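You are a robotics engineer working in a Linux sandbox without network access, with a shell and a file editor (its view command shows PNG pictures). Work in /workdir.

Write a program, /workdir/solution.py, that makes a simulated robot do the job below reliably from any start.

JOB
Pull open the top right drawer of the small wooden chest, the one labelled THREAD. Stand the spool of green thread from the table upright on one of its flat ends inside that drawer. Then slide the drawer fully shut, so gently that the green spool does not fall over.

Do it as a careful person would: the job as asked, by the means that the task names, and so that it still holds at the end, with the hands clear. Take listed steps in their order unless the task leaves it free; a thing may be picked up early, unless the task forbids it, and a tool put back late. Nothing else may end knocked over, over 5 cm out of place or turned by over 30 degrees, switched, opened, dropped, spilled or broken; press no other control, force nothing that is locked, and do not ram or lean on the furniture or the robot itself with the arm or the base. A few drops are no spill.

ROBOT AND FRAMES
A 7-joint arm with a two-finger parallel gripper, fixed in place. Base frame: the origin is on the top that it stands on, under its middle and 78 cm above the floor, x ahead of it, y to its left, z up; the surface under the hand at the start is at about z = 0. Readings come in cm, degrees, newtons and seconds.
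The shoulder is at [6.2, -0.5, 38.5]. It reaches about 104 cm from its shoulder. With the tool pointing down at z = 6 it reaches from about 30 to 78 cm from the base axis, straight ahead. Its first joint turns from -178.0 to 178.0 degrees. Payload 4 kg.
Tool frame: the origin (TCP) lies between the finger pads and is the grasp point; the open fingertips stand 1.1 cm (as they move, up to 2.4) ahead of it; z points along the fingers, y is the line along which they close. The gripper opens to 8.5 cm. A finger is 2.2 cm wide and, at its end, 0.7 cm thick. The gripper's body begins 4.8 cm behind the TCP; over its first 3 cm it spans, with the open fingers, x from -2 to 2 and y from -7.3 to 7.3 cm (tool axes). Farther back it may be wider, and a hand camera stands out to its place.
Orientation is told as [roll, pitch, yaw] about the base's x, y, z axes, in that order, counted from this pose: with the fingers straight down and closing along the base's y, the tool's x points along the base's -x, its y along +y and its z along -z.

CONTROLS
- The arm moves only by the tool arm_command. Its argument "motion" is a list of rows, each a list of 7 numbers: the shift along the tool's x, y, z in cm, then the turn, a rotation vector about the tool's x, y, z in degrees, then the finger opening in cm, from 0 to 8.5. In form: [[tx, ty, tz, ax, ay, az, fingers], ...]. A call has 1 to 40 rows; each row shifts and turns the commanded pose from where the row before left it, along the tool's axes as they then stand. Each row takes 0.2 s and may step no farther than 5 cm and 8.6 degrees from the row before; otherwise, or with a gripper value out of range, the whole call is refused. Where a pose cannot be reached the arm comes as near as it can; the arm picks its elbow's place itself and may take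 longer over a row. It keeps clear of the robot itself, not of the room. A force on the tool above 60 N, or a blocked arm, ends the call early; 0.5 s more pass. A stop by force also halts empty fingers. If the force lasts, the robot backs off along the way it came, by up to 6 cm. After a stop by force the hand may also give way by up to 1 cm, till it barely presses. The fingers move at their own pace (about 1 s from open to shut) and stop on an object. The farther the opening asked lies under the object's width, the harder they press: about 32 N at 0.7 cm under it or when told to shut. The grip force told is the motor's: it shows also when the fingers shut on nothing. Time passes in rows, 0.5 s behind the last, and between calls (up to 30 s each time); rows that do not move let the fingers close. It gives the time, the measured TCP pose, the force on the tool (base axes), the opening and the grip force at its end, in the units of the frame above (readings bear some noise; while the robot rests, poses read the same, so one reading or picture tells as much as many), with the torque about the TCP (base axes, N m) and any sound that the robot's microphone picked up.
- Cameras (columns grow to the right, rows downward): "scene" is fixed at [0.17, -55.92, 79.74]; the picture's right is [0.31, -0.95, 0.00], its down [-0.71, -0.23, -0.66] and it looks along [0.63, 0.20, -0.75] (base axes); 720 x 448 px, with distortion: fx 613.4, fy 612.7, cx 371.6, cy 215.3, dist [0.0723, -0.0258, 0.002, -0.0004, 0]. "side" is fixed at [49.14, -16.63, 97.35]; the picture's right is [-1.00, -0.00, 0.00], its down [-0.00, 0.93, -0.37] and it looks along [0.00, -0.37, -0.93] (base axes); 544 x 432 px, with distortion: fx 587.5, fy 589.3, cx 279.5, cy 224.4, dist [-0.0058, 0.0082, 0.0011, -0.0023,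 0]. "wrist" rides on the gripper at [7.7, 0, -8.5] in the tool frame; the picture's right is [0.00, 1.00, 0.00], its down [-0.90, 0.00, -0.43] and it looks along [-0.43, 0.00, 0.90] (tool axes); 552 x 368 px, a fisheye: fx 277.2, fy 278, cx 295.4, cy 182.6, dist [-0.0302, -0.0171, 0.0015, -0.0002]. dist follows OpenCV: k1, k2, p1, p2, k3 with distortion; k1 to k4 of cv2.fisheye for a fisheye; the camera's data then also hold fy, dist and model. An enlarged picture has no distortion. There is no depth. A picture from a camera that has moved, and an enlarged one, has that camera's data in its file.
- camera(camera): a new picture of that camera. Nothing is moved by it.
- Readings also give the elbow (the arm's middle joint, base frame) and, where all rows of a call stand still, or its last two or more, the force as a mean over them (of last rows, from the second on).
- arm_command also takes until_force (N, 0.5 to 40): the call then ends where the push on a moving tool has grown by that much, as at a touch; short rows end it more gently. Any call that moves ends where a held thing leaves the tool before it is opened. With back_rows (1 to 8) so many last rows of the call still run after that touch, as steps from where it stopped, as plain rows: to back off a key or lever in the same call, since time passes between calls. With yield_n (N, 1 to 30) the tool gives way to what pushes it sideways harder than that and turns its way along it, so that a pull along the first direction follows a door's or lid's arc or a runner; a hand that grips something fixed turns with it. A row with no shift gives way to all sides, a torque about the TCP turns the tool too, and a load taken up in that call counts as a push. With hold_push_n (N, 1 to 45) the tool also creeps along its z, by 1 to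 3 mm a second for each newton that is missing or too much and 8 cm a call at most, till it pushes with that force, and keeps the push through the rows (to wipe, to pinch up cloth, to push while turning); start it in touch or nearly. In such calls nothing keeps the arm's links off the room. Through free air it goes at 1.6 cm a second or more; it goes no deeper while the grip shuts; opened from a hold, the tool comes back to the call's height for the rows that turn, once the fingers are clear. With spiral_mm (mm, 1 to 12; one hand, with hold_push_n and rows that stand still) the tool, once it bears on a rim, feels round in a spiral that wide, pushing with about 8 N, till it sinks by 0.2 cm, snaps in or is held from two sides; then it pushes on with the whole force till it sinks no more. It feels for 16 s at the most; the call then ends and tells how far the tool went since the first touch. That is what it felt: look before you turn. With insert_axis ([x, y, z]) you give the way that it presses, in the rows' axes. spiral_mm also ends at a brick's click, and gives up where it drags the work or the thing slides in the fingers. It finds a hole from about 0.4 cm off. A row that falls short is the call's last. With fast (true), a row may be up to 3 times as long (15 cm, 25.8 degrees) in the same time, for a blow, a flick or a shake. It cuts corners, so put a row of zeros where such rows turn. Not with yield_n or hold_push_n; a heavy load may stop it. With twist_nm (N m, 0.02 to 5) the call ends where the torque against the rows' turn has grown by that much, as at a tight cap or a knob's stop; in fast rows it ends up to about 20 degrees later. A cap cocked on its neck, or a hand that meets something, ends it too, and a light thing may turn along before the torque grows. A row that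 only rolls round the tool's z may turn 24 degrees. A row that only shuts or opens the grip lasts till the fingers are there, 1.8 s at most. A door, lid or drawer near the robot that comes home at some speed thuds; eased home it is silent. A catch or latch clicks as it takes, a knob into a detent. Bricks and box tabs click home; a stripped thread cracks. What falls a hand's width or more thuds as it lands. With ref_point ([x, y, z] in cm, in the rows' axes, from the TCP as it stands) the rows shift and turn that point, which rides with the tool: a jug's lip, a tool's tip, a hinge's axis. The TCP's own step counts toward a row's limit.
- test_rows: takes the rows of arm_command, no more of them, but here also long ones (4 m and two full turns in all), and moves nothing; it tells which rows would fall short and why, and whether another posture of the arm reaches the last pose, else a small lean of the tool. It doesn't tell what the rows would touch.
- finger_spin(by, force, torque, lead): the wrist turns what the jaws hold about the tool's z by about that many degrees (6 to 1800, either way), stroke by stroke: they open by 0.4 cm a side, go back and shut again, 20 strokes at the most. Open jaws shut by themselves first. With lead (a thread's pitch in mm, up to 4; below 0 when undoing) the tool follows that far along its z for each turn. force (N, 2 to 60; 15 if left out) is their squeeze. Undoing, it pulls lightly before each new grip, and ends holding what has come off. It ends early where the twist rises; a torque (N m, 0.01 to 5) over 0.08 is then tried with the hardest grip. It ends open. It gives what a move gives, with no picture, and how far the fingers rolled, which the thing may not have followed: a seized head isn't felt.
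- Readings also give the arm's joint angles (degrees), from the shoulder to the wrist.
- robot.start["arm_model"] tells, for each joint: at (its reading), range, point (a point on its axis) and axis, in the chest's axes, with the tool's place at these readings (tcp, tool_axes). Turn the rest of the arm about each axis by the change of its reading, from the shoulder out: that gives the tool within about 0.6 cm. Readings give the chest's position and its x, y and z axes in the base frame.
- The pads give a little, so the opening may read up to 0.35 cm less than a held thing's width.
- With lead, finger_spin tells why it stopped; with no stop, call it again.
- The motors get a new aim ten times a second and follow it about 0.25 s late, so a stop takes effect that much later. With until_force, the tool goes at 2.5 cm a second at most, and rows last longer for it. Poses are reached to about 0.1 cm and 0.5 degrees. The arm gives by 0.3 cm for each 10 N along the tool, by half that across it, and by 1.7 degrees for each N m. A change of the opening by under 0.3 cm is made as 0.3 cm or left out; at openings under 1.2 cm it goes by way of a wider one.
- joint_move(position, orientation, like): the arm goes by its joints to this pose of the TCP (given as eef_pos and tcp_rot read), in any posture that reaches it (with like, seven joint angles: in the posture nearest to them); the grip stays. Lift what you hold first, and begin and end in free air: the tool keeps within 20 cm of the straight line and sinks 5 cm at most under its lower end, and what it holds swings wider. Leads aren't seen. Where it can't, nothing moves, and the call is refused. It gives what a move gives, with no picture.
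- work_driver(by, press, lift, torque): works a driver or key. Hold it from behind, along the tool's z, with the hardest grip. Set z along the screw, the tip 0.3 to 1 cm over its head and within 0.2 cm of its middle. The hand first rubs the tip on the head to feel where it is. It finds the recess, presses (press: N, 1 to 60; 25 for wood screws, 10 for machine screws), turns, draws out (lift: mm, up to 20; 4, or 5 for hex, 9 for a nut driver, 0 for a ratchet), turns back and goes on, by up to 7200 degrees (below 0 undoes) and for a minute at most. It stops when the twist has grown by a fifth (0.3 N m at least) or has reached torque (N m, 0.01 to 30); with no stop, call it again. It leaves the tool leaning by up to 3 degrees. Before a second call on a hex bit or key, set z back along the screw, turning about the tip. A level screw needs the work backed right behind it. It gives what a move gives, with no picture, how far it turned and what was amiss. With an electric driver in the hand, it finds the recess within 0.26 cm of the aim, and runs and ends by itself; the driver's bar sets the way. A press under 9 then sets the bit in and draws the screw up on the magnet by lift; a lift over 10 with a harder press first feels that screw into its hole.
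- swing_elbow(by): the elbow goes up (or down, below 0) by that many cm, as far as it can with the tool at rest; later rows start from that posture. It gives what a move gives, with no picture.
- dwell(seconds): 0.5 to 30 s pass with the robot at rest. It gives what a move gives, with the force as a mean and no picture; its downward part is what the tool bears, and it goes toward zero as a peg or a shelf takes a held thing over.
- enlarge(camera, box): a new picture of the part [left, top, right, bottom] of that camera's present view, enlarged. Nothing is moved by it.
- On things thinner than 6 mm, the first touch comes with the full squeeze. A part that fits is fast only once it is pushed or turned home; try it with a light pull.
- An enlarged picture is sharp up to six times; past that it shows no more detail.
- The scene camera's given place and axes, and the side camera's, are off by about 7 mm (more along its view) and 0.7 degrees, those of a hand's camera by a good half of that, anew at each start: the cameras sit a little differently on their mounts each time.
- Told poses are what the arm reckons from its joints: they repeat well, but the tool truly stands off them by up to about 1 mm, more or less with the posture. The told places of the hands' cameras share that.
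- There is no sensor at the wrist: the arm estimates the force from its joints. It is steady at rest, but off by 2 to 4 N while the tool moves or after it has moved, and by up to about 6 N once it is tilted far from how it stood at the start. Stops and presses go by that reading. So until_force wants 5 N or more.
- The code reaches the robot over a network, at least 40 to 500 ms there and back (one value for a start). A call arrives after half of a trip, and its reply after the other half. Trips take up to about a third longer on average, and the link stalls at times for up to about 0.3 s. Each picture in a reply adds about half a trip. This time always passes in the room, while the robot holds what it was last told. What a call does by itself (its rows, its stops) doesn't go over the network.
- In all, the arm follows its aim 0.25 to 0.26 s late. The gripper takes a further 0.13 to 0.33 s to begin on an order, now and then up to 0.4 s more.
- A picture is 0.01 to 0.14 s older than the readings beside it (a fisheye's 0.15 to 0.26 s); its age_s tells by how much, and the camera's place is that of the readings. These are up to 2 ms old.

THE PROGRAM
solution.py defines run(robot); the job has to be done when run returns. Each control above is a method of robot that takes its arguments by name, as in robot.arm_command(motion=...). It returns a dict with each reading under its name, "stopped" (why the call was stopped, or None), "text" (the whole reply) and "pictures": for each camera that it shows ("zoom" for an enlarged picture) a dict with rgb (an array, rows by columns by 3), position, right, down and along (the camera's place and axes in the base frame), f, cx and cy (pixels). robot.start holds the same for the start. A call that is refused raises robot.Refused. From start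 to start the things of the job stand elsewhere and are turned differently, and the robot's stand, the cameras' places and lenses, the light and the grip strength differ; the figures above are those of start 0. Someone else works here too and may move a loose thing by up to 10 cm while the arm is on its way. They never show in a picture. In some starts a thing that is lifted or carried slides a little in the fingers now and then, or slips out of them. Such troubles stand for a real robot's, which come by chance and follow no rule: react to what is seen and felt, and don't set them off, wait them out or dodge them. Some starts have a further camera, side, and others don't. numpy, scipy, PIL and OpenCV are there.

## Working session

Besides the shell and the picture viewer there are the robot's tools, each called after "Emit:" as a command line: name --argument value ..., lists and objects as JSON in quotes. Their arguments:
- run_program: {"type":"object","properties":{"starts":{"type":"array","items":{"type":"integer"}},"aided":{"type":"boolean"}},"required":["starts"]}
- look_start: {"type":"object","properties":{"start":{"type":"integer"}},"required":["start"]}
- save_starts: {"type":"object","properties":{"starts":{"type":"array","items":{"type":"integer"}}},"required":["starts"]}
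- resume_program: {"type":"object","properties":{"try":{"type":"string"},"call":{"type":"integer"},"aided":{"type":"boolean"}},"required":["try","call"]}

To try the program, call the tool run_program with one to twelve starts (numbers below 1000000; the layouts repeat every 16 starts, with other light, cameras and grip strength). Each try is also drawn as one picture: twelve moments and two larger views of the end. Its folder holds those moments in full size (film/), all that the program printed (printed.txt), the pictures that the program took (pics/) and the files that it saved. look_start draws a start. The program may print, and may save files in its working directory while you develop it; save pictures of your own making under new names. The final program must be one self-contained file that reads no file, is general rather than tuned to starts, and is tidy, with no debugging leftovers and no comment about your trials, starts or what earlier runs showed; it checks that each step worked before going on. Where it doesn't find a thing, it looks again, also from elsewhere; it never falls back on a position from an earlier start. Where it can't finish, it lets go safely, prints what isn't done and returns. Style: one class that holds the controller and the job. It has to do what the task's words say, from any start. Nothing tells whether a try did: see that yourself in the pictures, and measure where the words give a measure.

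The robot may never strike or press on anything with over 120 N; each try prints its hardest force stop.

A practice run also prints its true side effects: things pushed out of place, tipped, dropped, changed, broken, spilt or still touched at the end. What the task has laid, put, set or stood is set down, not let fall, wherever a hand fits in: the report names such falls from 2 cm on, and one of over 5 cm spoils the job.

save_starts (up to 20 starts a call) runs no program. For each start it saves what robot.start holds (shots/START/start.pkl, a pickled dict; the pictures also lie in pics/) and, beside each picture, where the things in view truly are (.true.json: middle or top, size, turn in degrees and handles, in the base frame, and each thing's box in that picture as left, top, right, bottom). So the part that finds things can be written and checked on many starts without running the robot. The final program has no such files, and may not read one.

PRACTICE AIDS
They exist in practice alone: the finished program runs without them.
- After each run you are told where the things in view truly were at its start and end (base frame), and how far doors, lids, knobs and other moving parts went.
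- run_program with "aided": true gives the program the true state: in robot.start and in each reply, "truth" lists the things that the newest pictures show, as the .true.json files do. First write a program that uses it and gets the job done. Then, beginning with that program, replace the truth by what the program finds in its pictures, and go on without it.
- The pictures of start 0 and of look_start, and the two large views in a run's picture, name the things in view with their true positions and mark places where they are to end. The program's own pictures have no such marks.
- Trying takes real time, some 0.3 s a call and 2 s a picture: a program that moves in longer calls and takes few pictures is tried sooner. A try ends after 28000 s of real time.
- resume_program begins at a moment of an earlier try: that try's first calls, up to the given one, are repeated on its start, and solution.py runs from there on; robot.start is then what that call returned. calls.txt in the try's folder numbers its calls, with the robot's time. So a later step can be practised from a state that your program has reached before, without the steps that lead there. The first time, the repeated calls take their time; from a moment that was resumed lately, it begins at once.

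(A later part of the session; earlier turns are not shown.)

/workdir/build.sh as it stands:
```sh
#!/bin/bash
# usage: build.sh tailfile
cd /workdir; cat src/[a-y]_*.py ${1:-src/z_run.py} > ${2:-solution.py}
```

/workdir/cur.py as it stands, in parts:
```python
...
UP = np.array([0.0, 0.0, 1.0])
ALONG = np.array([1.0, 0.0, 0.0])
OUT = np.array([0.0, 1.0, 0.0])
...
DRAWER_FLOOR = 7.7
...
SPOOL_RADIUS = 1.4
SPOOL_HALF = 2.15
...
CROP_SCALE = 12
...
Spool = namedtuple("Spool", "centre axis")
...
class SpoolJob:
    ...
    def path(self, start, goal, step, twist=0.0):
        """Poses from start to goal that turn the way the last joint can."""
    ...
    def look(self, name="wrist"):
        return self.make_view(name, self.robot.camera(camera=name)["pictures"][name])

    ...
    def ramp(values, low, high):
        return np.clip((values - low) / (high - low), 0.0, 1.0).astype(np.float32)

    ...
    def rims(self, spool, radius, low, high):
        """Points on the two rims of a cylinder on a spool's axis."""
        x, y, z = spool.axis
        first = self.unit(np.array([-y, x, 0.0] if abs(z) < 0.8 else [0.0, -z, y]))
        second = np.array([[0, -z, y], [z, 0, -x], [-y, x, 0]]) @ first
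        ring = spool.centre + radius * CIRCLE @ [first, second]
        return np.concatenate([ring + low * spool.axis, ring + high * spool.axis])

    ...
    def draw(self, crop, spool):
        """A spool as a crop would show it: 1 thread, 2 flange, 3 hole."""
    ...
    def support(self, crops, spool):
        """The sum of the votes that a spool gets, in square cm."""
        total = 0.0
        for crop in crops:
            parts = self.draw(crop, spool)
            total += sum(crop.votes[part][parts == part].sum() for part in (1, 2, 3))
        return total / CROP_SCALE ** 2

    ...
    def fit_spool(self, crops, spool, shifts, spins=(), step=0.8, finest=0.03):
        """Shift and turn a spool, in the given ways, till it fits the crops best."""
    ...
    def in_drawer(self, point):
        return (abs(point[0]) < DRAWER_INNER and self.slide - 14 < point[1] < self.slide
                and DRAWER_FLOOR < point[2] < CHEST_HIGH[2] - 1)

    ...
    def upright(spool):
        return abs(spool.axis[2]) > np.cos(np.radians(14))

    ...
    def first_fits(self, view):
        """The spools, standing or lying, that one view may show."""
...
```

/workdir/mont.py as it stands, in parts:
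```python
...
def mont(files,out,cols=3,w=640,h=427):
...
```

```bash
cd /workdir; cat src/f_spool.py; cat t_sp.py dv.py geo.py dev1.py mont.py
```

```text
    # ---------------------------------------------------------- the spool

    @staticmethod
    def unit(vector):
        return vector / np.linalg.norm(vector)

    def rims(self, spool, radius, low, high):
        """Points on the two rims of a cylinder on a spool's axis."""
        x, y, z = spool.axis
        first = self.unit(np.array([-y, x, 0.0] if abs(z) < 0.8 else [0.0, -z, y]))
        second = np.array([[0, -z, y], [z, 0, -x], [-y, x, 0]]) @ first
        ring = spool.centre + radius * CIRCLE @ [first, second]
        return np.concatenate([ring + low * spool.axis, ring + high * spool.axis])

    def greenness(self, rgb):
        red, green, blue = cv2.split(np.log(rgb + 10.0))
        return self.ramp(np.minimum(green - red, green - blue), 0.04, 0.22)

    def crop(self, view, centre, masked=True):
        """A view's surroundings of a point, as votes for thread, flange and hole."""
        place = self.eye(view)[0]
        distance = np.linalg.norm(centre - place)
        ahead = (centre - place) / distance
        right = self.unit(np.cross(self.eye(view)[1][1], ahead))
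        axes = np.array([right, np.cross(ahead, right), ahead])
        line = np.arange(-CROP_HALF, CROP_HALF + 1) / CROP_SCALE
        plane = self.grid(centre, axes[0], axes[1], line, line)
        rgb = self.sample(view, view.rgb, plane)
        shown = rgb.max(2) > 0
        if masked:
            if not hasattr(view, "open"):
                view.open = self.open_pixels(view)
            ways = (plane[::2, ::2] - place).reshape(-1, 3) / distance
            clear = self.first_hit(place, ways, self.drawer_boxes(self.slide)) > distance - 2.0
            clear = cv2.resize(np.uint8(clear).reshape(CROP_HALF + 1, -1), shown.shape)
            shown &= (self.sample(view, view.open, plane) > 0) & (clear > 0)
        logs = np.log(rgb + 10.0)
        green = self.greenness(rgb)
        white = self.ramp(np.ptp(logs, axis=2), 0.24, 0.12) * self.ramp(rgb.mean(2), 45, 80)
        pit = cv2.morphologyEx(logs.mean(2), cv2.MORPH_BLACKHAT, np.ones((13, 13)))
        hole = self.ramp(pit, 0.1, 0.45)
        votes = np.array([0 * green, green - 0.45, 0.6 * (white - 0.5), 3.0 * (hole - 0.3)])
        return SimpleNamespace(place=place, axes=axes, focal=distance * CROP_SCALE,
                               shown=shown, green=green * shown, votes=votes * shown)

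    def draw(self, crop, spool):
        """A spool as a crop would show it: 1 thread, 2 flange, 3 hole."""
        if (crop.place - spool.centre) @ spool.axis < 0:
            spool = Spool(spool.centre, -spool.axis)
        parts = np.zeros(crop.shown.shape, np.uint8)
        for part, radius, low, high in ((2, SPOOL_RADIUS, -SPOOL_HALF, -THREAD_HALF),
                                        (1, THREAD_RADIUS, -THREAD_HALF, THREAD_HALF),
                                        (2, SPOOL_RADIUS, THREAD_HALF, SPOOL_HALF),
                                        (3, HOLE_RADIUS, SPOOL_HALF, SPOOL_HALF)):
            if part == 3 and (crop.place - spool.centre) @ spool.axis < 3 * SPOOL_HALF:
                break
            local = (self.rims(spool, radius - 0.03, low, high) - crop.place) @ crop.axes.T
            pixels = local[:, :2] / np.maximum(local[:, 2:], 1.0) * crop.focal + CROP_HALF
            cv2.fillConvexPoly(parts, cv2.convexHull(np.int32(pixels * 16)), part, shift=4)
        return parts

    def support(self, crops, spool):
        """The sum of the votes that a spool gets, in square cm."""
        total = 0.0
        for crop in crops:
            parts = self.draw(crop, spool)
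            total += sum(crop.votes[part][parts == part].sum() for part in (1, 2, 3))
        return total / CROP_SCALE ** 2

    def likeness(self, crop, spool):
        """How well a crop shows a spool (1 at best), and how much thread it shows of it."""
        parts = self.draw(crop, spool) * crop.shown
        ideal = np.array([0.0, 0.55, 0.3, 1.0])[parts].sum() / CROP_SCALE ** 2
        around = (cv2.dilate(parts, np.ones((29, 29))) > 0) & (cv2.dilate(parts, np.ones((7, 7))) == 0)
        stray = crop.green[around].sum() / CROP_SCALE ** 2
        thread = crop.green[parts == 1].sum() / CROP_SCALE ** 2
        return (self.support([crop], spool) - 0.6 * stray) / max(ideal, 1.8), thread

    def fit_spool(self, crops, spool, shifts, spins=(), step=0.8, finest=0.03):
        """Shift and turn a spool, in the given ways, till it fits the crops best."""
        best = self.support(crops, spool)
        while step > finest:
            trials = [Spool(spool.centre + size * shift, spool.axis)
                      for shift in shifts for size in (step, -step)]
            for spin, size in product(spins, (step, -step)):
                axis = self.unit(spool.axis + size * np.cross(spin, spool.axis) / 3.0)
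                trials += [Spool(spool.centre + end * (spool.axis - axis), axis)
                           for end in (0.0, SPOOL_HALF, -SPOOL_HALF)]
            scores = [self.support(crops, trial) for trial in trials]
            if max(scores) > best + 1e-4:
                best, spool = max(scores), trials[int(np.argmax(scores))]
            else:
                step /= 2
        return best, spool

    def in_drawer(self, point):
        return (abs(point[0]) < DRAWER_INNER and self.slide - 14 < point[1] < self.slide
                and DRAWER_FLOOR < point[2] < CHEST_HIGH[2] - 1)

    @staticmethod
    def upright(spool):
        return abs(spool.axis[2]) > np.cos(np.radians(14))

    def green_spots(self, view):
        """Places where a spool would account for a green patch of a view."""
        green = np.uint8(self.greenness(cv2.blur(view.rgb, (2, 2))) > 0.6) & self.open_pixels(view)
        _, _, stats, middles = cv2.connectedComponentsWithStats(green)
        spots = []
        for area, middle in zip(stats[1:, cv2.CC_STAT_AREA], middles[1:]):
            if area < 8:
                continue
            for floor in (0.0, DRAWER_FLOOR):
                spot = self.at_height(view, middle, floor + 1.8)[0]
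                size = area * (np.linalg.norm(spot - self.eye(view)[0]) / view.data["f"]) ** 2
                near = np.linalg.norm(spot[:2] - [0.0, 15.0]) < 55
                if 0.7 < size < 18 and (self.in_drawer(spot) if floor else near):
                    spots.append((size, spot, floor))
        return sorted(spots, key=lambda spot: -spot[0])[:6]

    def first_fits(self, view):
        """The spools, standing or lying, that one view may show."""
        for _, spot, floor in self.green_spots(view):
            crop = self.crop(view, spot)
            above = np.array([spot[0], spot[1], floor])
            lying = [Spool(above + SPOOL_RADIUS * UP, np.array([np.cos(a), np.sin(a), 0.0]))
                     for a in np.radians([0, 30, 60, 90, 120, 150])]
            lying.sort(key=lambda spool: -self.support([crop], spool))
            fits = [self.fit_spool([crop], spool, (ALONG, OUT), (UP,), finest=0.15)
                    for spool in lying[:3]]
            standing = Spool(above + SPOOL_HALF * UP, UP)
            for _, spool in (self.fit_spool([crop], standing, (ALONG, OUT), finest=0.15),
                             max(fits, key=lambda fit: fit[0])):
                likeness = self.likeness(crop, spool)[0]
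                if likeness > 0.3:
                    yield likeness, spool, crop.axes[2]

    def spot_spool(self, views, witnesses=2):
        """The green spool as at least so many of the views show it, or None."""
        guesses = sorted((fit for view in views for fit in self.first_fits(view)),
                         key=lambda fit: -fit[0])
        tried, found = [], []
        for _, spool, ray in guesses:
            if len(tried) == 5 or any(np.linalg.norm(spool.centre - other.centre) < 1.2
                                      and abs(spool.axis @ other.axis) > 0.85 for other in tried):
                continue
            tried.append(spool)
            crops = [self.crop(view, spool.centre) for view in views]
            if witnesses > 1:
                spool = self.fit_spool(crops, spool, (ALONG, OUT, ray), finest=0.15)[1]
                spool = self.fit_spool(crops, spool, (ALONG, OUT, UP), (ALONG, OUT, UP), 0.3)[1]
            seen = [self.likeness(crop, spool) for crop in crops]
            if (sum(likeness > 0.45 for likeness, _ in seen) >= witnesses
                    and any(likeness > 0.45 and thread > 1.0 for likeness, thread in seen)):
                found.append((sum(max(likeness, 0.0) for likeness, _ in seen), spool, crops))
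        if not found:
            return None
        _, spool, crops = max(found, key=lambda fit: fit[0])
        if self.upright(spool):
            floor = DRAWER_FLOOR if self.in_drawer(spool.centre) else 0.0
            if abs(spool.centre[2] - floor - SPOOL_HALF) < 0.4:
                spool.centre[2] = floor + SPOOL_HALF
            spool = self.fit_spool(crops, Spool(spool.centre, UP), (ALONG, OUT), step=0.2)[1]
        return spool

    def track_spool(self, spool):
        """The spool in a new picture, if it is still about where it was."""
        crop = self.crop(self.look(), spool.centre)
        spins = () if self.upright(spool) else (UP,)
        spool = self.fit_spool([crop], spool, (ALONG, OUT), spins, step=0.4)[1]
        return spool if self.likeness(crop, spool)[0] > 0.4 else None

from dv import *
from mont import mont
ims=[]
for r,l in S:
    j,v,o,C,sp=survey(r,l); j.fit_chest(v,1.5); j.fit_chest(v,0.8)
    t=time.time(); s=j.spot_spool(v); print('t',time.time()-t, s and (s.centre-(sp-j.origin)@j.axes, s.axis))
    ims+=[show(j,j.crop(x,s.centre),x,s) for x in v]
    t=time.time(); tops,bare=j.map_table(v,[0,14],s); print(time.time()-t,len(tops),len(bare))
st,o,C,sp=truth(11); j=cur.SpoolJob(types.SimpleNamespace(start=st)); j.origin=o-1.73*C[:,1]; j.axes=C; j.mount=np.array([-0.36,-0.16,-0.47,0.11,-0.05,-0.1]); j.slide=9.85
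sp=(sp-j.origin)@C; sp[2]=2.15
for n,c,w in ((23,sp,1.8),(28,sp,4.5),(31,sp,5.5),(33,sp,5.5),(35,sp,5.5),(38,sp,2.7),(42,sp+[0,0,15],2.7),(49,[0,5.05,10.7],2.7),(53,[0,5.05,9.85],4.5),(56,[0,5.05,9.85],4.5),(58,[0,5.05,9.85],4.5),(60,[0,5.05,9.85],4.5)):
    p=load(f'runs/004_start11/pics/{n:03d}_wrist.png'); A=np.array([p['right'],p['down'],p['along']]); R=np.column_stack([-0.903*A[1]-0.43*A[2],A[0],-0.43*A[1]+0.903*A[2]])
    j.state=dict(eef_pos=p['position']-R@[7.68,0,-8.47],tcp_rot=cur.Rotation.from_matrix(R@cur.FINGERS_DOWN).as_euler('xyz',degrees=True),gripper_width=w)
    x=j.make_view('wrist',p); c=np.array(c,float); crop=j.crop(x,c,masked=w!=2.7)
    s=j.fit_spool([crop],cur.Spool(c,cur.UP),(cur.ALONG,cur.OUT),step=0.4)[1]; s2=j.fit_spool([crop],s,np.eye(3),np.eye(3),step=0.4)[1]; print(n,s.centre-c,'free',s2.centre-c,s2.axis); ims.append(show(j,crop,x,s))
mont(ims,'view/m.jpg',6,226,226)
from geo import *
import cur, types, time, importlib
def survey(run,layout):
    st,vs,o,A,m=pickle.load(open(f'runs/{run}/survey.pkl','rb'))
    j=cur.SpoolJob(types.SimpleNamespace(start=st)); j.origin,j.axes,j.mount=o,A,m; views=[]
    for n,d,s in vs: j.state=s; views.append(j.make_view(n,d))
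    _,to,tC,sp=truth(layout)
    return j,views,to,tC,sp
S=[('005_start0',0),('005_start3',3),('005_start13',13),('005_start15',15)]
def show(j,crop,view,spool,k=2):
    d=crop.focal/cur.CROP_SCALE; line=np.arange(-cur.CROP_HALF,cur.CROP_HALF+1)/cur.CROP_SCALE
    im=j.sample(view,view.rgb,j.grid(crop.place+d*crop.axes[2],crop.axes[0],crop.axes[1],line,line))[...,::-1].clip(0,255).astype(np.uint8)
    im=cv2.resize(im,None,fx=k,fy=k,interpolation=cv2.INTER_CUBIC); p=cv2.resize(j.draw(crop,spool),None,fx=k,fy=k,interpolation=cv2.INTER_NEAREST)
    e=cv2.dilate(p,np.ones((2,2)))!=cv2.erode(p,np.ones((2,2))); im[e]=(255,0,255)
    cv2.putText(im,'%.2f %.1f'%j.likeness(crop,spool),(2,14),0,0.5,(0,0,255),1); return im
import numpy as np, cv2, json, pickle
np.set_printoptions(precision=2,suppress=True,linewidth=200)
def load(f):
    d=json.load(open(f[:-4]+'.json')); d['rgb']=cv2.imread(f)[...,::-1].copy(); return d
def proj(c,P):
    A=np.array([c['right'],c['down'],c['along']],float)
    q=(np.asarray(P,float)-c['position'])@A.T
    x,y=q[...,0]/q[...,2],q[...,1]/q[...,2]; k=c.get('dist')
    if k is not None:
        if c['model']=='fisheye':
            r=np.hypot(q[...,0],q[...,1])+1e-9; t=np.arctan2(r,q[...,2]); td=t*(1+k[0]*t**2+k[1]*t**4+k[2]*t**6+k[3]*t**8)
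            x,y=q[...,0]/r*td,q[...,1]/r*td
        else:
            r=x*x+y*y; g=1+k[0]*r+k[1]*r*r+k[4]*r**3
            x,y=x*g+2*k[2]*x*y+k[3]*(r+2*x*x),y*g+k[2]*(r+2*y*y)+2*k[3]*x*y
    return np.stack([c['f']*x+c['cx'],c.get('fy',c['f'])*y+c['cy']],-1)
def ray(c,uv):
    uv=np.asarray(uv,float).reshape(-1,1,2); K=np.array([[c['f'],0,c['cx']],[0,c.get('fy',c['f']),c['cy']],[0,0,1]])
    k=c.get('dist')
    if k is None: n=cv2.undistortPoints(uv,K,None)
    elif c['model']=='fisheye': n=cv2.fisheye.undistortPoints(uv,K,np.array(k,float))
    else: n=cv2.undistortPoints(uv,K,np.array(k,float))
    n=np.c_[n.reshape(-1,2),np.ones(len(n))]; d=n@np.array([c['right'],c['down'],c['along']],float)
    return d/np.linalg.norm(d,axis=1,keepdims=True)
def frame(h,a):
    a=np.array(a,float); a/=np.linalg.norm(a); return np.array([h[0],h[1],0.]),np.column_stack([[a[1],-a[0],0],a,[0,0,1]])
def ortho(c,o,u,v,ur,vr,s=30,grid=True):
    U,V=np.meshgrid(np.arange(ur[0],ur[1],np.sign(ur[1]-ur[0])/s),np.arange(vr[0],vr[1],np.sign(vr[1]-vr[0])/s))
    m=proj(c,o+U[...,None]*u+V[...,None]*v).astype(np.float32)
    im=cv2.remap(c['rgb'][...,::-1].copy(),m[...,0],m[...,1],cv2.INTER_CUBIC)
    if grid:
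        for a in range(int(min(ur)),int(max(ur))+1):
            x=int(abs(a-ur[0])*s); cv2.line(im,(x,0),(x,8),(255,255,0)); 
            if a%2==0: cv2.putText(im,str(a),(x-6,20),0,0.4,(255,255,0))
            for b in range(int(min(vr)),int(max(vr))+1): cv2.circle(im,(x,int(abs(b-vr[0])*s)),1,(255,255,0),-1)
        for b in range(int(min(vr)),int(max(vr))+1): cv2.putText(im,str(b),(2,int(abs(b-vr[0])*s)+4),0,0.4,(255,255,0))
    return im
import glob
def truth(s):
    st=pickle.load(open(f'shots/{s}/start.pkl','rb')); th={}
    for c in st['pictures']:
        for t in json.load(open(f'shots/{s}/pics/000_{c}.true.json'))['things']:
            th.setdefault((t['name'],tuple(t.get('centre',[]))),{}).update(t)
    d=[t for (n,c),t in th.items() if n=='thread drawer' and 'handles' in t][0]
    o,C=frame(d['handles'][0],d['axis'])
    sp=min((np.array(c) for (n,c) in th if n=='thread spool'),key=lambda p:np.linalg.norm(p-o))
    return st,o,C,sp

def run(robot):
    import pickle
    j=SpoolJob(robot)
    views=j.find_chest()
    print('frame',j.origin,np.degrees(np.arctan2(j.axes[1,0],j.axes[0,0])),j.mount.round(2))
    for args in ((np.array([0,9.,2]),125,58,34),(np.array([0,8.,2]),75,66,32)):
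        p=j.view_pose(*args)
        if p: views+=j.look_around(p,(0,))
    pickle.dump((robot.start,[(v.name,v.data,v.state) for v in views],j.origin,j.axes,j.mount),open('survey.pkl','wb'))
import cv2, numpy as np, sys, os
def mont(files,out,cols=3,w=640,h=427):
    ims=[]
    for f in files:
        im=cv2.imread(f) if isinstance(f,str) else f
        k=min(w/im.shape[1],h/im.shape[0]); im=cv2.resize(im,None,fx=k,fy=k,interpolation=cv2.INTER_AREA if k<1 else cv2.INTER_CUBIC)
        c=np.zeros((h,w,3),np.uint8); c[:im.shape[0],:im.shape[1]]=im[:h,:w]
        if isinstance(f,str): cv2.putText(c,os.path.basename(f)[:-4],(3,16),0,0.55,(0,255,255),1)
        ims.append(c)
    while len(ims)%cols: ims.append(ims[0]*0)
    cv2.imwrite(out,np.vstack([np.hstack(ims[i:i+cols]) for i in range(0,len(ims),cols)]),[1,92])
if __name__=='__main__':
    mont(sys.argv[3:],sys.argv[1],int(sys.argv[2]))
```

```bash
cd /workdir; nproc; ls runs; ls runs/005_start15 runs/005_start15/pics; python3 mont.py view/m.jpg 3 runs/005_start15/pics/*wrist.png
```

```text
2
002_start1
003_start1
004_start1
004_start11
004_start8
005_start0
005_start13
005_start15
005_start3
runs/005_start15:
calls.txt
film
film.png
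pics
printed.txt
solution.py
survey.pkl

runs/005_start15/pics:
000_scene.json
000_scene.png
000_side.json
000_side.png
000_wrist.json
000_wrist.png
003_wrist.json
003_wrist.png
005_wrist.json
005_wrist.png
007_wrist.json
007_wrist.png
010_wrist.json
010_wrist.png
012_wrist.json
012_wrist.png
015_wrist.json
015_wrist.png
```

View /workdir/view/m.jpg

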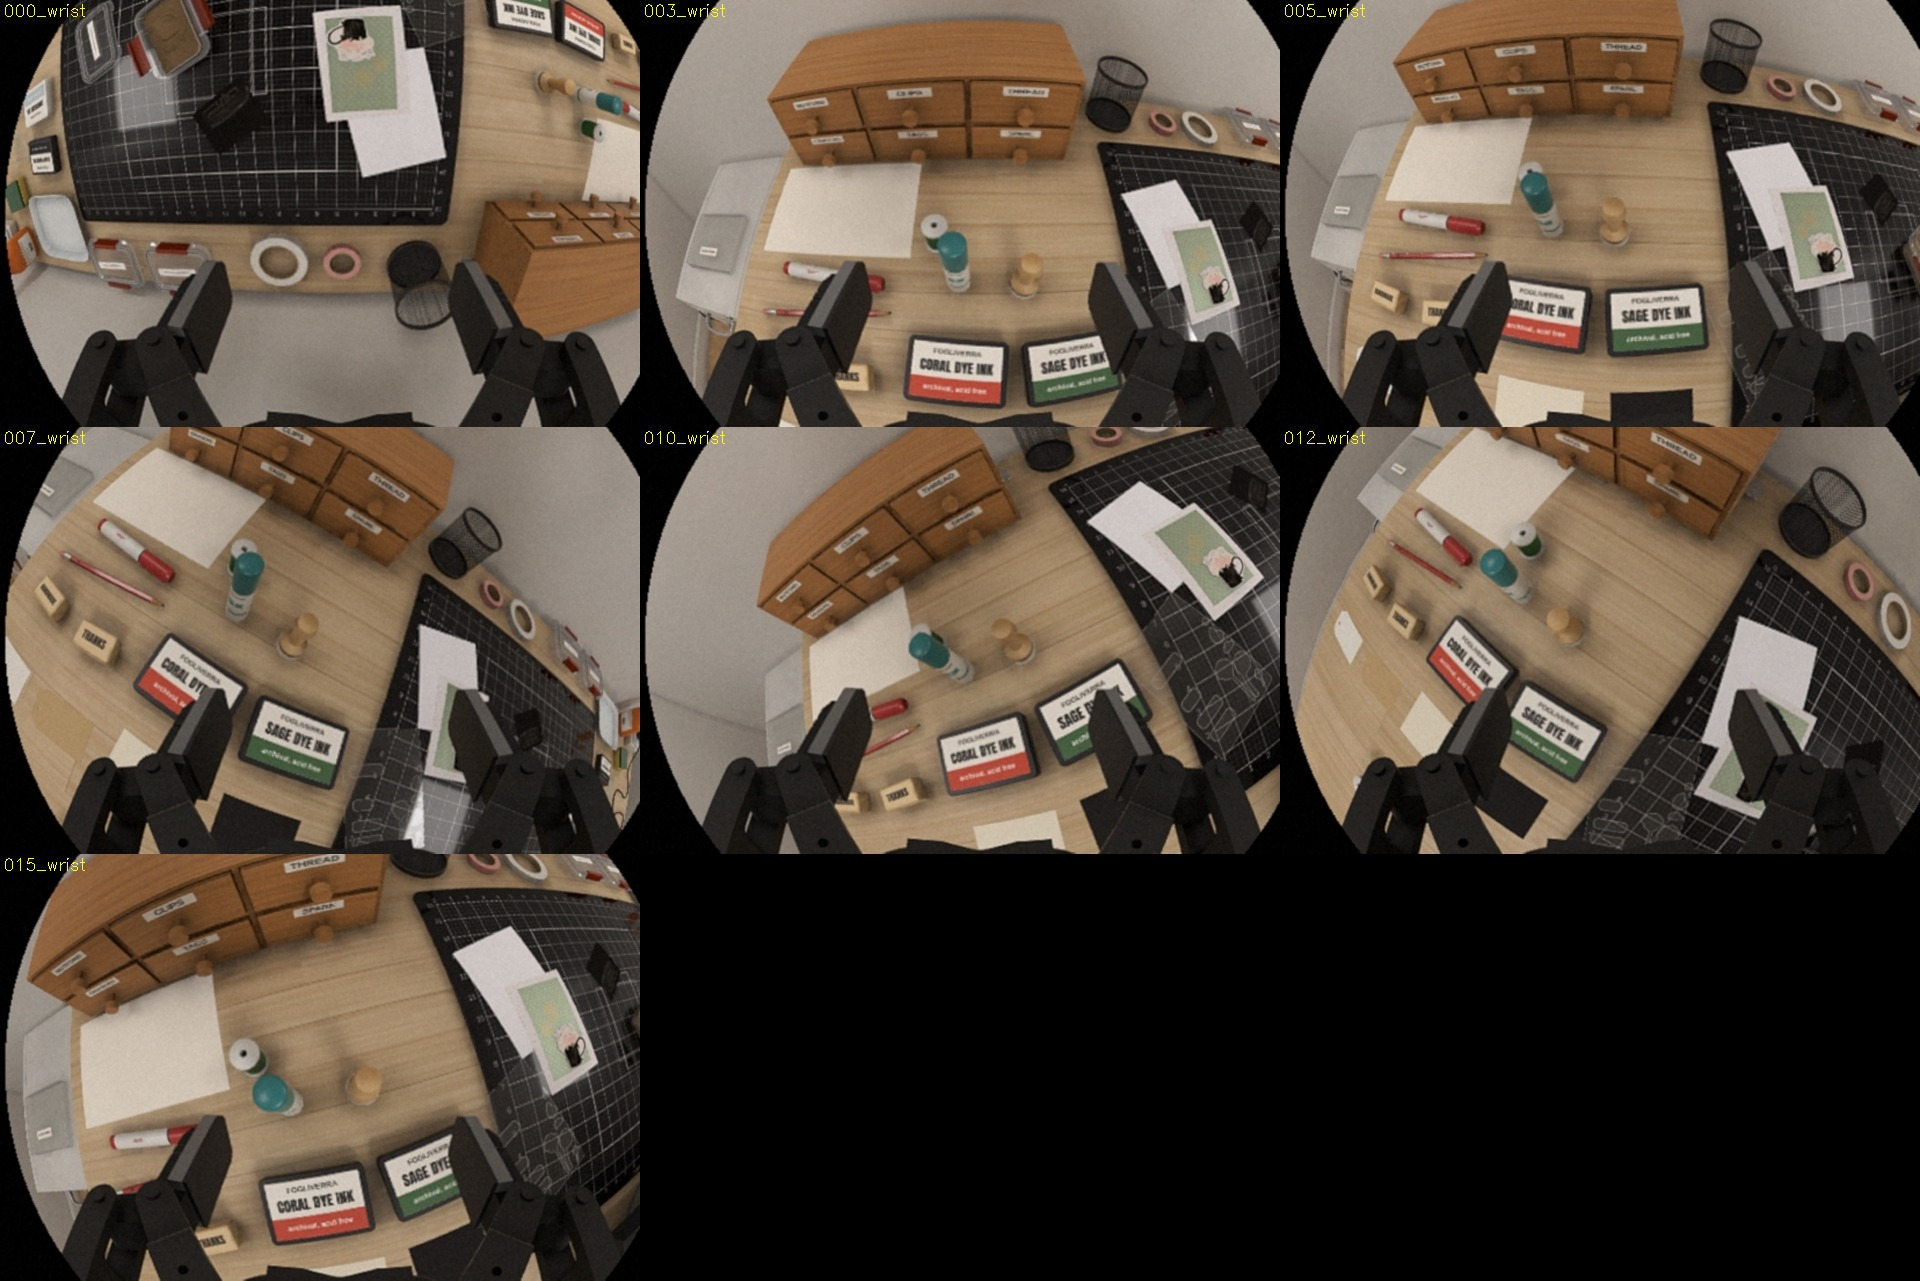

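```bash
cd /workdir; python3 - <<'E'
import cv2,numpy as np
from mont import mont
ims=[]
for n in (42,45,47,49,53,56,58,60):
    import os
    f=f'runs/004_start11/pics/{n:03d}_wrist.png'
    if os.path.exists(f): ims.append(f)
mont(ims[:6],'view/m.jpg',3,552,368)
im=cv2.imread('runs/004_start11/pics/053_wrist.png')[...,::-1]
print(ims)
E
cat runs/004_start11/calls.txt | cut -c1-110 | tail -45
```

```text
['runs/004_start11/pics/042_wrist.png', 'runs/004_start11/pics/049_wrist.png', 'runs/004_start11/pics/053_wrist.png', 'runs/004_start11/pics/056_wrist.png', 'runs/004_start11/pics/058_wrist.png', 'runs/004_start11/pics/060_wrist.png']
26 39.1 s arm_command
27 39.2 s camera
28 41.6 s arm_command
29 41.7 s camera
30 43.5 s arm_command
31 43.6 s camera
32 45.5 s arm_command
33 45.5 s camera
34 48.4 s arm_command
35 48.5 s camera
36 48.6 s camera
37 48.8 s camera
38 51.4 s arm_command
39 51.5 s camera
40 53.9 s arm_command
41 54.0 s camera
42 56.7 s arm_command
43 56.8 s camera
44 58.3 s arm_command
45 58.3 s camera
46 60.8 s arm_command
47 60.9 s camera
48 62.9 s arm_command
49 63.0 s camera
50 64.4 s arm_command
51 64.5 s camera
52 67.2 s arm_command
53 68.8 s arm_command
54 74.3 s arm_command
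55 74.4 s camera
56 77.5 s arm_command
57 77.6 s camera
58 79.2 s arm_command
59 81.8 s arm_command
60 83.8 s arm_command
61 83.9 s camera
62 86.3 s arm_command
63 87.5 s arm_command
64 87.6 s enlarge
65 91.0 s arm_command
66 92.2 s arm_command
67 92.3 s enlarge
68 94.0 s arm_command
69 95.2 s arm_command
70 95.3 s enlarge
```

View /workdir/view/m.jpg

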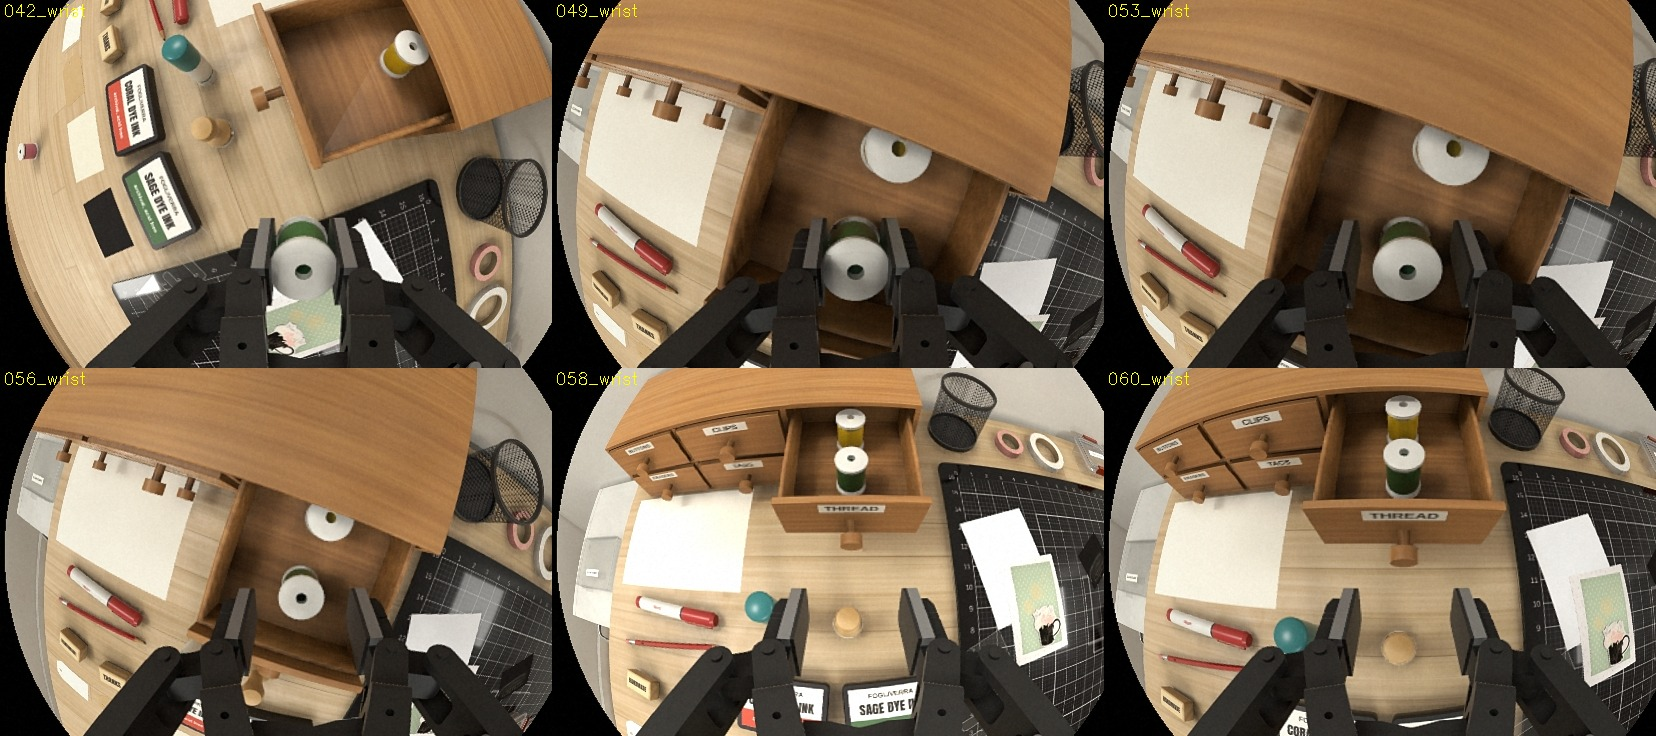

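```bash
cd /workdir; python3 - <<'E'
import cv2,numpy as np
for n,pts in ((42,[(305,230),(305,221),(305,255)]),(49,[(303,231),(303,221),(303,255),(250,190),(305,160)]),(53,[(303,231),(303,221),(303,255)]),(56,[(300,205),(300,215)]),(58,[(300,115),(300,105),(300,65)]),(60,[(300,115),(300,65)])):
    im=cv2.blur(cv2.imread(f'runs/004_start11/pics/{n:03d}_wrist.png'),(3,3))[...,::-1]
    print(n,[tuple(int(a) for a in im[y,x]) for x,y in pts])
E
```

```text
42 [(72, 102, 56), (116, 129, 101), (202, 196, 184)]
49 [(52, 60, 29), (76, 75, 56), (192, 189, 176), (80, 54, 31), (111, 81, 54)]
53 [(49, 54, 26), (78, 76, 60), (189, 185, 174)]
56 [(75, 73, 48), (203, 198, 185)]
58 [(31, 39, 16), (132, 126, 111), (130, 99, 19)]
60 [(26, 32, 11), (97, 73, 10)]
```

```bash
cd /workdir; python3 - <<'E'
import re
s=open('src/f_spool.py').read()
s=s.replace('''        return self.ramp(np.minimum(green - red, green - blue), 0.04, 0.22)
''','''        warm_shade = 0.3 * np.clip(green - blue - 0.2, 0.0, 0.4)
        return self.ramp(np.minimum(green - red + warm_shade, green - blue), 0.04, 0.22)
''')
s=s.replace('''        votes = np.array([0 * green, green - 0.45, 0.6 * (white - 0.5), 3.0 * (hole - 0.3)])
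        return SimpleNamespace(place=place, axes=axes, focal=distance * CROP_SCALE,
                               shown=shown, green=green * shown, votes=votes * shown)
''','''        votes = np.array([0 * green, green - 0.45, 0.6 * (white - 0.5), 3.0 * (hole - 0.3)])
        return SimpleNamespace(place=place, axes=axes, focal=distance * CROP_SCALE,
                               shown=shown, green=green, hole=hole, votes=votes * shown)
''')
a=s.index('    def likeness'); b=s.index('    def fit_spool')
s=s[:a]+'''    def likeness(self, crop, spool):
        """How well a crop shows a spool (1 at best), and how much thread it shows of it.

        Green that runs on beyond the outline, and print on a flange, speak against it.
        """
        parts = self.draw(crop, spool)
        ideal = np.array([0.0, 0.55, 0.3, 1.0])[parts][crop.shown].sum()
        patches = cv2.connectedComponents(np.uint8(crop.green > 0.6))[1]
        joined = np.isin(patches, patches[parts == 1]) & (patches > 0)
        stray = (joined & (cv2.dilate(parts, np.ones((7, 7))) == 0)).sum()
        plain = cv2.erode(np.uint8((parts == 2) & crop.shown), np.ones((7, 7))) > 0
        score = (self.support([crop], spool) * CROP_SCALE ** 2
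                 - 0.6 * stray - 0.8 * crop.hole[plain].sum())
        thread = crop.green[(parts == 1) & crop.shown].sum() / CROP_SCALE ** 2
        return score / max(ideal, 1.8 * CROP_SCALE ** 2), thread

'''+s[b:]
a=s.index('    def spot_spool'); b=s.index('    def track_spool')
s=s[:a]+'''    def base(self, spool):
        """The height of a spool's lowest point."""
        return self.rims(spool, SPOOL_RADIUS, -SPOOL_HALF, SPOOL_HALF)[:, 2].min()

    def settle(self, crops, spool):
        """A fitted spool, put on its floor if it is nearly there; None if it cannot rest so."""
        floor = DRAWER_FLOOR if self.in_drawer(spool.centre) else 0.0
        lift = self.base(spool) - floor
        if not -0.5 < lift < 2.6:
            return None
        if lift > 0.35:
            return spool
        return self.fit_level(crops, Spool(spool.centre - lift * UP, spool.axis), 0.2)

    def fit_level(self, crops, spool, step):
        spins = () if self.upright(spool) else (UP,)
        return self.fit_spool(crops, spool, (ALONG, OUT), spins, step)[1]

    def spot_spool(self, views, witnesses=2):
        """The green spool as at least so many of the views show it, or None."""
        guesses = sorted((fit for view in views for fit in self.first_fits(view)),
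                         key=lambda fit: -fit[0])
        tried, found = [], []
        for _, spool, ray in guesses:
            if len(tried) == 6 or any(np.linalg.norm(spool.centre - other.centre) < 1.2
                                      and abs(spool.axis @ other.axis) > 0.85 for other in tried):
                continue
            tried.append(spool)
            crops = [self.crop(view, spool.centre) for view in views]
            if witnesses > 1:
                spins = () if self.upright(spool) else (UP,)
                spool = self.fit_spool(crops, spool, (ALONG, OUT, ray), spins)[1]
                spool = self.settle(crops, spool)
            if spool is None:
                continue
            likeness, thread = np.array([self.likeness(crop, spool) for crop in crops]).T
            good = likeness > 0.4
            if good.sum() >= witnesses and thread[good].max() > 0.9:
                found.append((np.maximum(likeness, -0.2).sum(), spool))
        return max(found, key=lambda fit: fit[0])[1] if found else None

    def track_spool(self, spool):
        """The spool in a new picture, if it is still about where it was."""
        crop = self.crop(self.look(), spool.centre)
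        spool = self.fit_level([crop], spool, 0.4)
        return spool if self.likeness(crop, spool)[0] > 0.35 else None

'''
open('src/f_spool.py','w').write(s)
E
./build.sh empty.py cur.py; python3 t_sp.py
```

```text
t 1.4912807941436768 (array([ 0.06, -0.04, -0.05]), array([0., 0., 1.]))
1.690563678741455 1170 116
t 1.157759666442871 (array([-0.  , -0.14, -0.05]), array([0., 0., 1.]))
2.0695712566375732 1228 101
t 1.125007152557373 (array([-0.  , -0.04, -0.05]), array([0., 0., 1.]))
2.0965020656585693 864 101
t 1.2025561332702637 (array([-0.07, -0.14, -0.05]), array([0., 0., 1.]))
2.0997602939605713 1051 118
23 [0.1  0.05 0.  ] free [-0.01  0.04 -0.05] [0.05 0.01 1.  ]
28 [0.1 0.  0. ] free [ 0.06 -0.11  0.  ] [0.02 0.05 1.  ]
31 [0.05 0.   0.  ] free [-0.02  0.04  0.8 ] [ 0.03 -0.01  1.  ]
33 [0. 0. 0.] free [-0.03  0.04  0.05] [ 0.02 -0.01  1.  ]
35 [0.   0.05 0.  ] free [-0.07  0.05  0.  ] [ 0.03 -0.01  1.  ]
38 [0.   0.05 0.  ] free [-0.07  0.05  0.  ] [0.03 0.   1.  ]
42 [-0.1   0.05  0.  ] free [-0.14  0.05  0.  ] [0.02 0.   1.  ]
49 [0.1 0.1 0. ] free [-0.06  0.34 -0.08] [ 0.06 -0.12  0.99]
53 [0.   0.05 0.  ] free [-0.02  0.33  0.02] [ 0.02 -0.13  0.99]
56 [0.   0.05 0.  ] free [-0.29  0.36 -0.11] [ 0.14 -0.14  0.98]
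58 [0.05 0.   0.  ] free [ 0.05 -0.21  0.01] [0.  0.1 1. ]
60 [0.05 0.   0.  ] free [ 0.05 -0.19  0.  ] [-0.   0.1  1. ]
```

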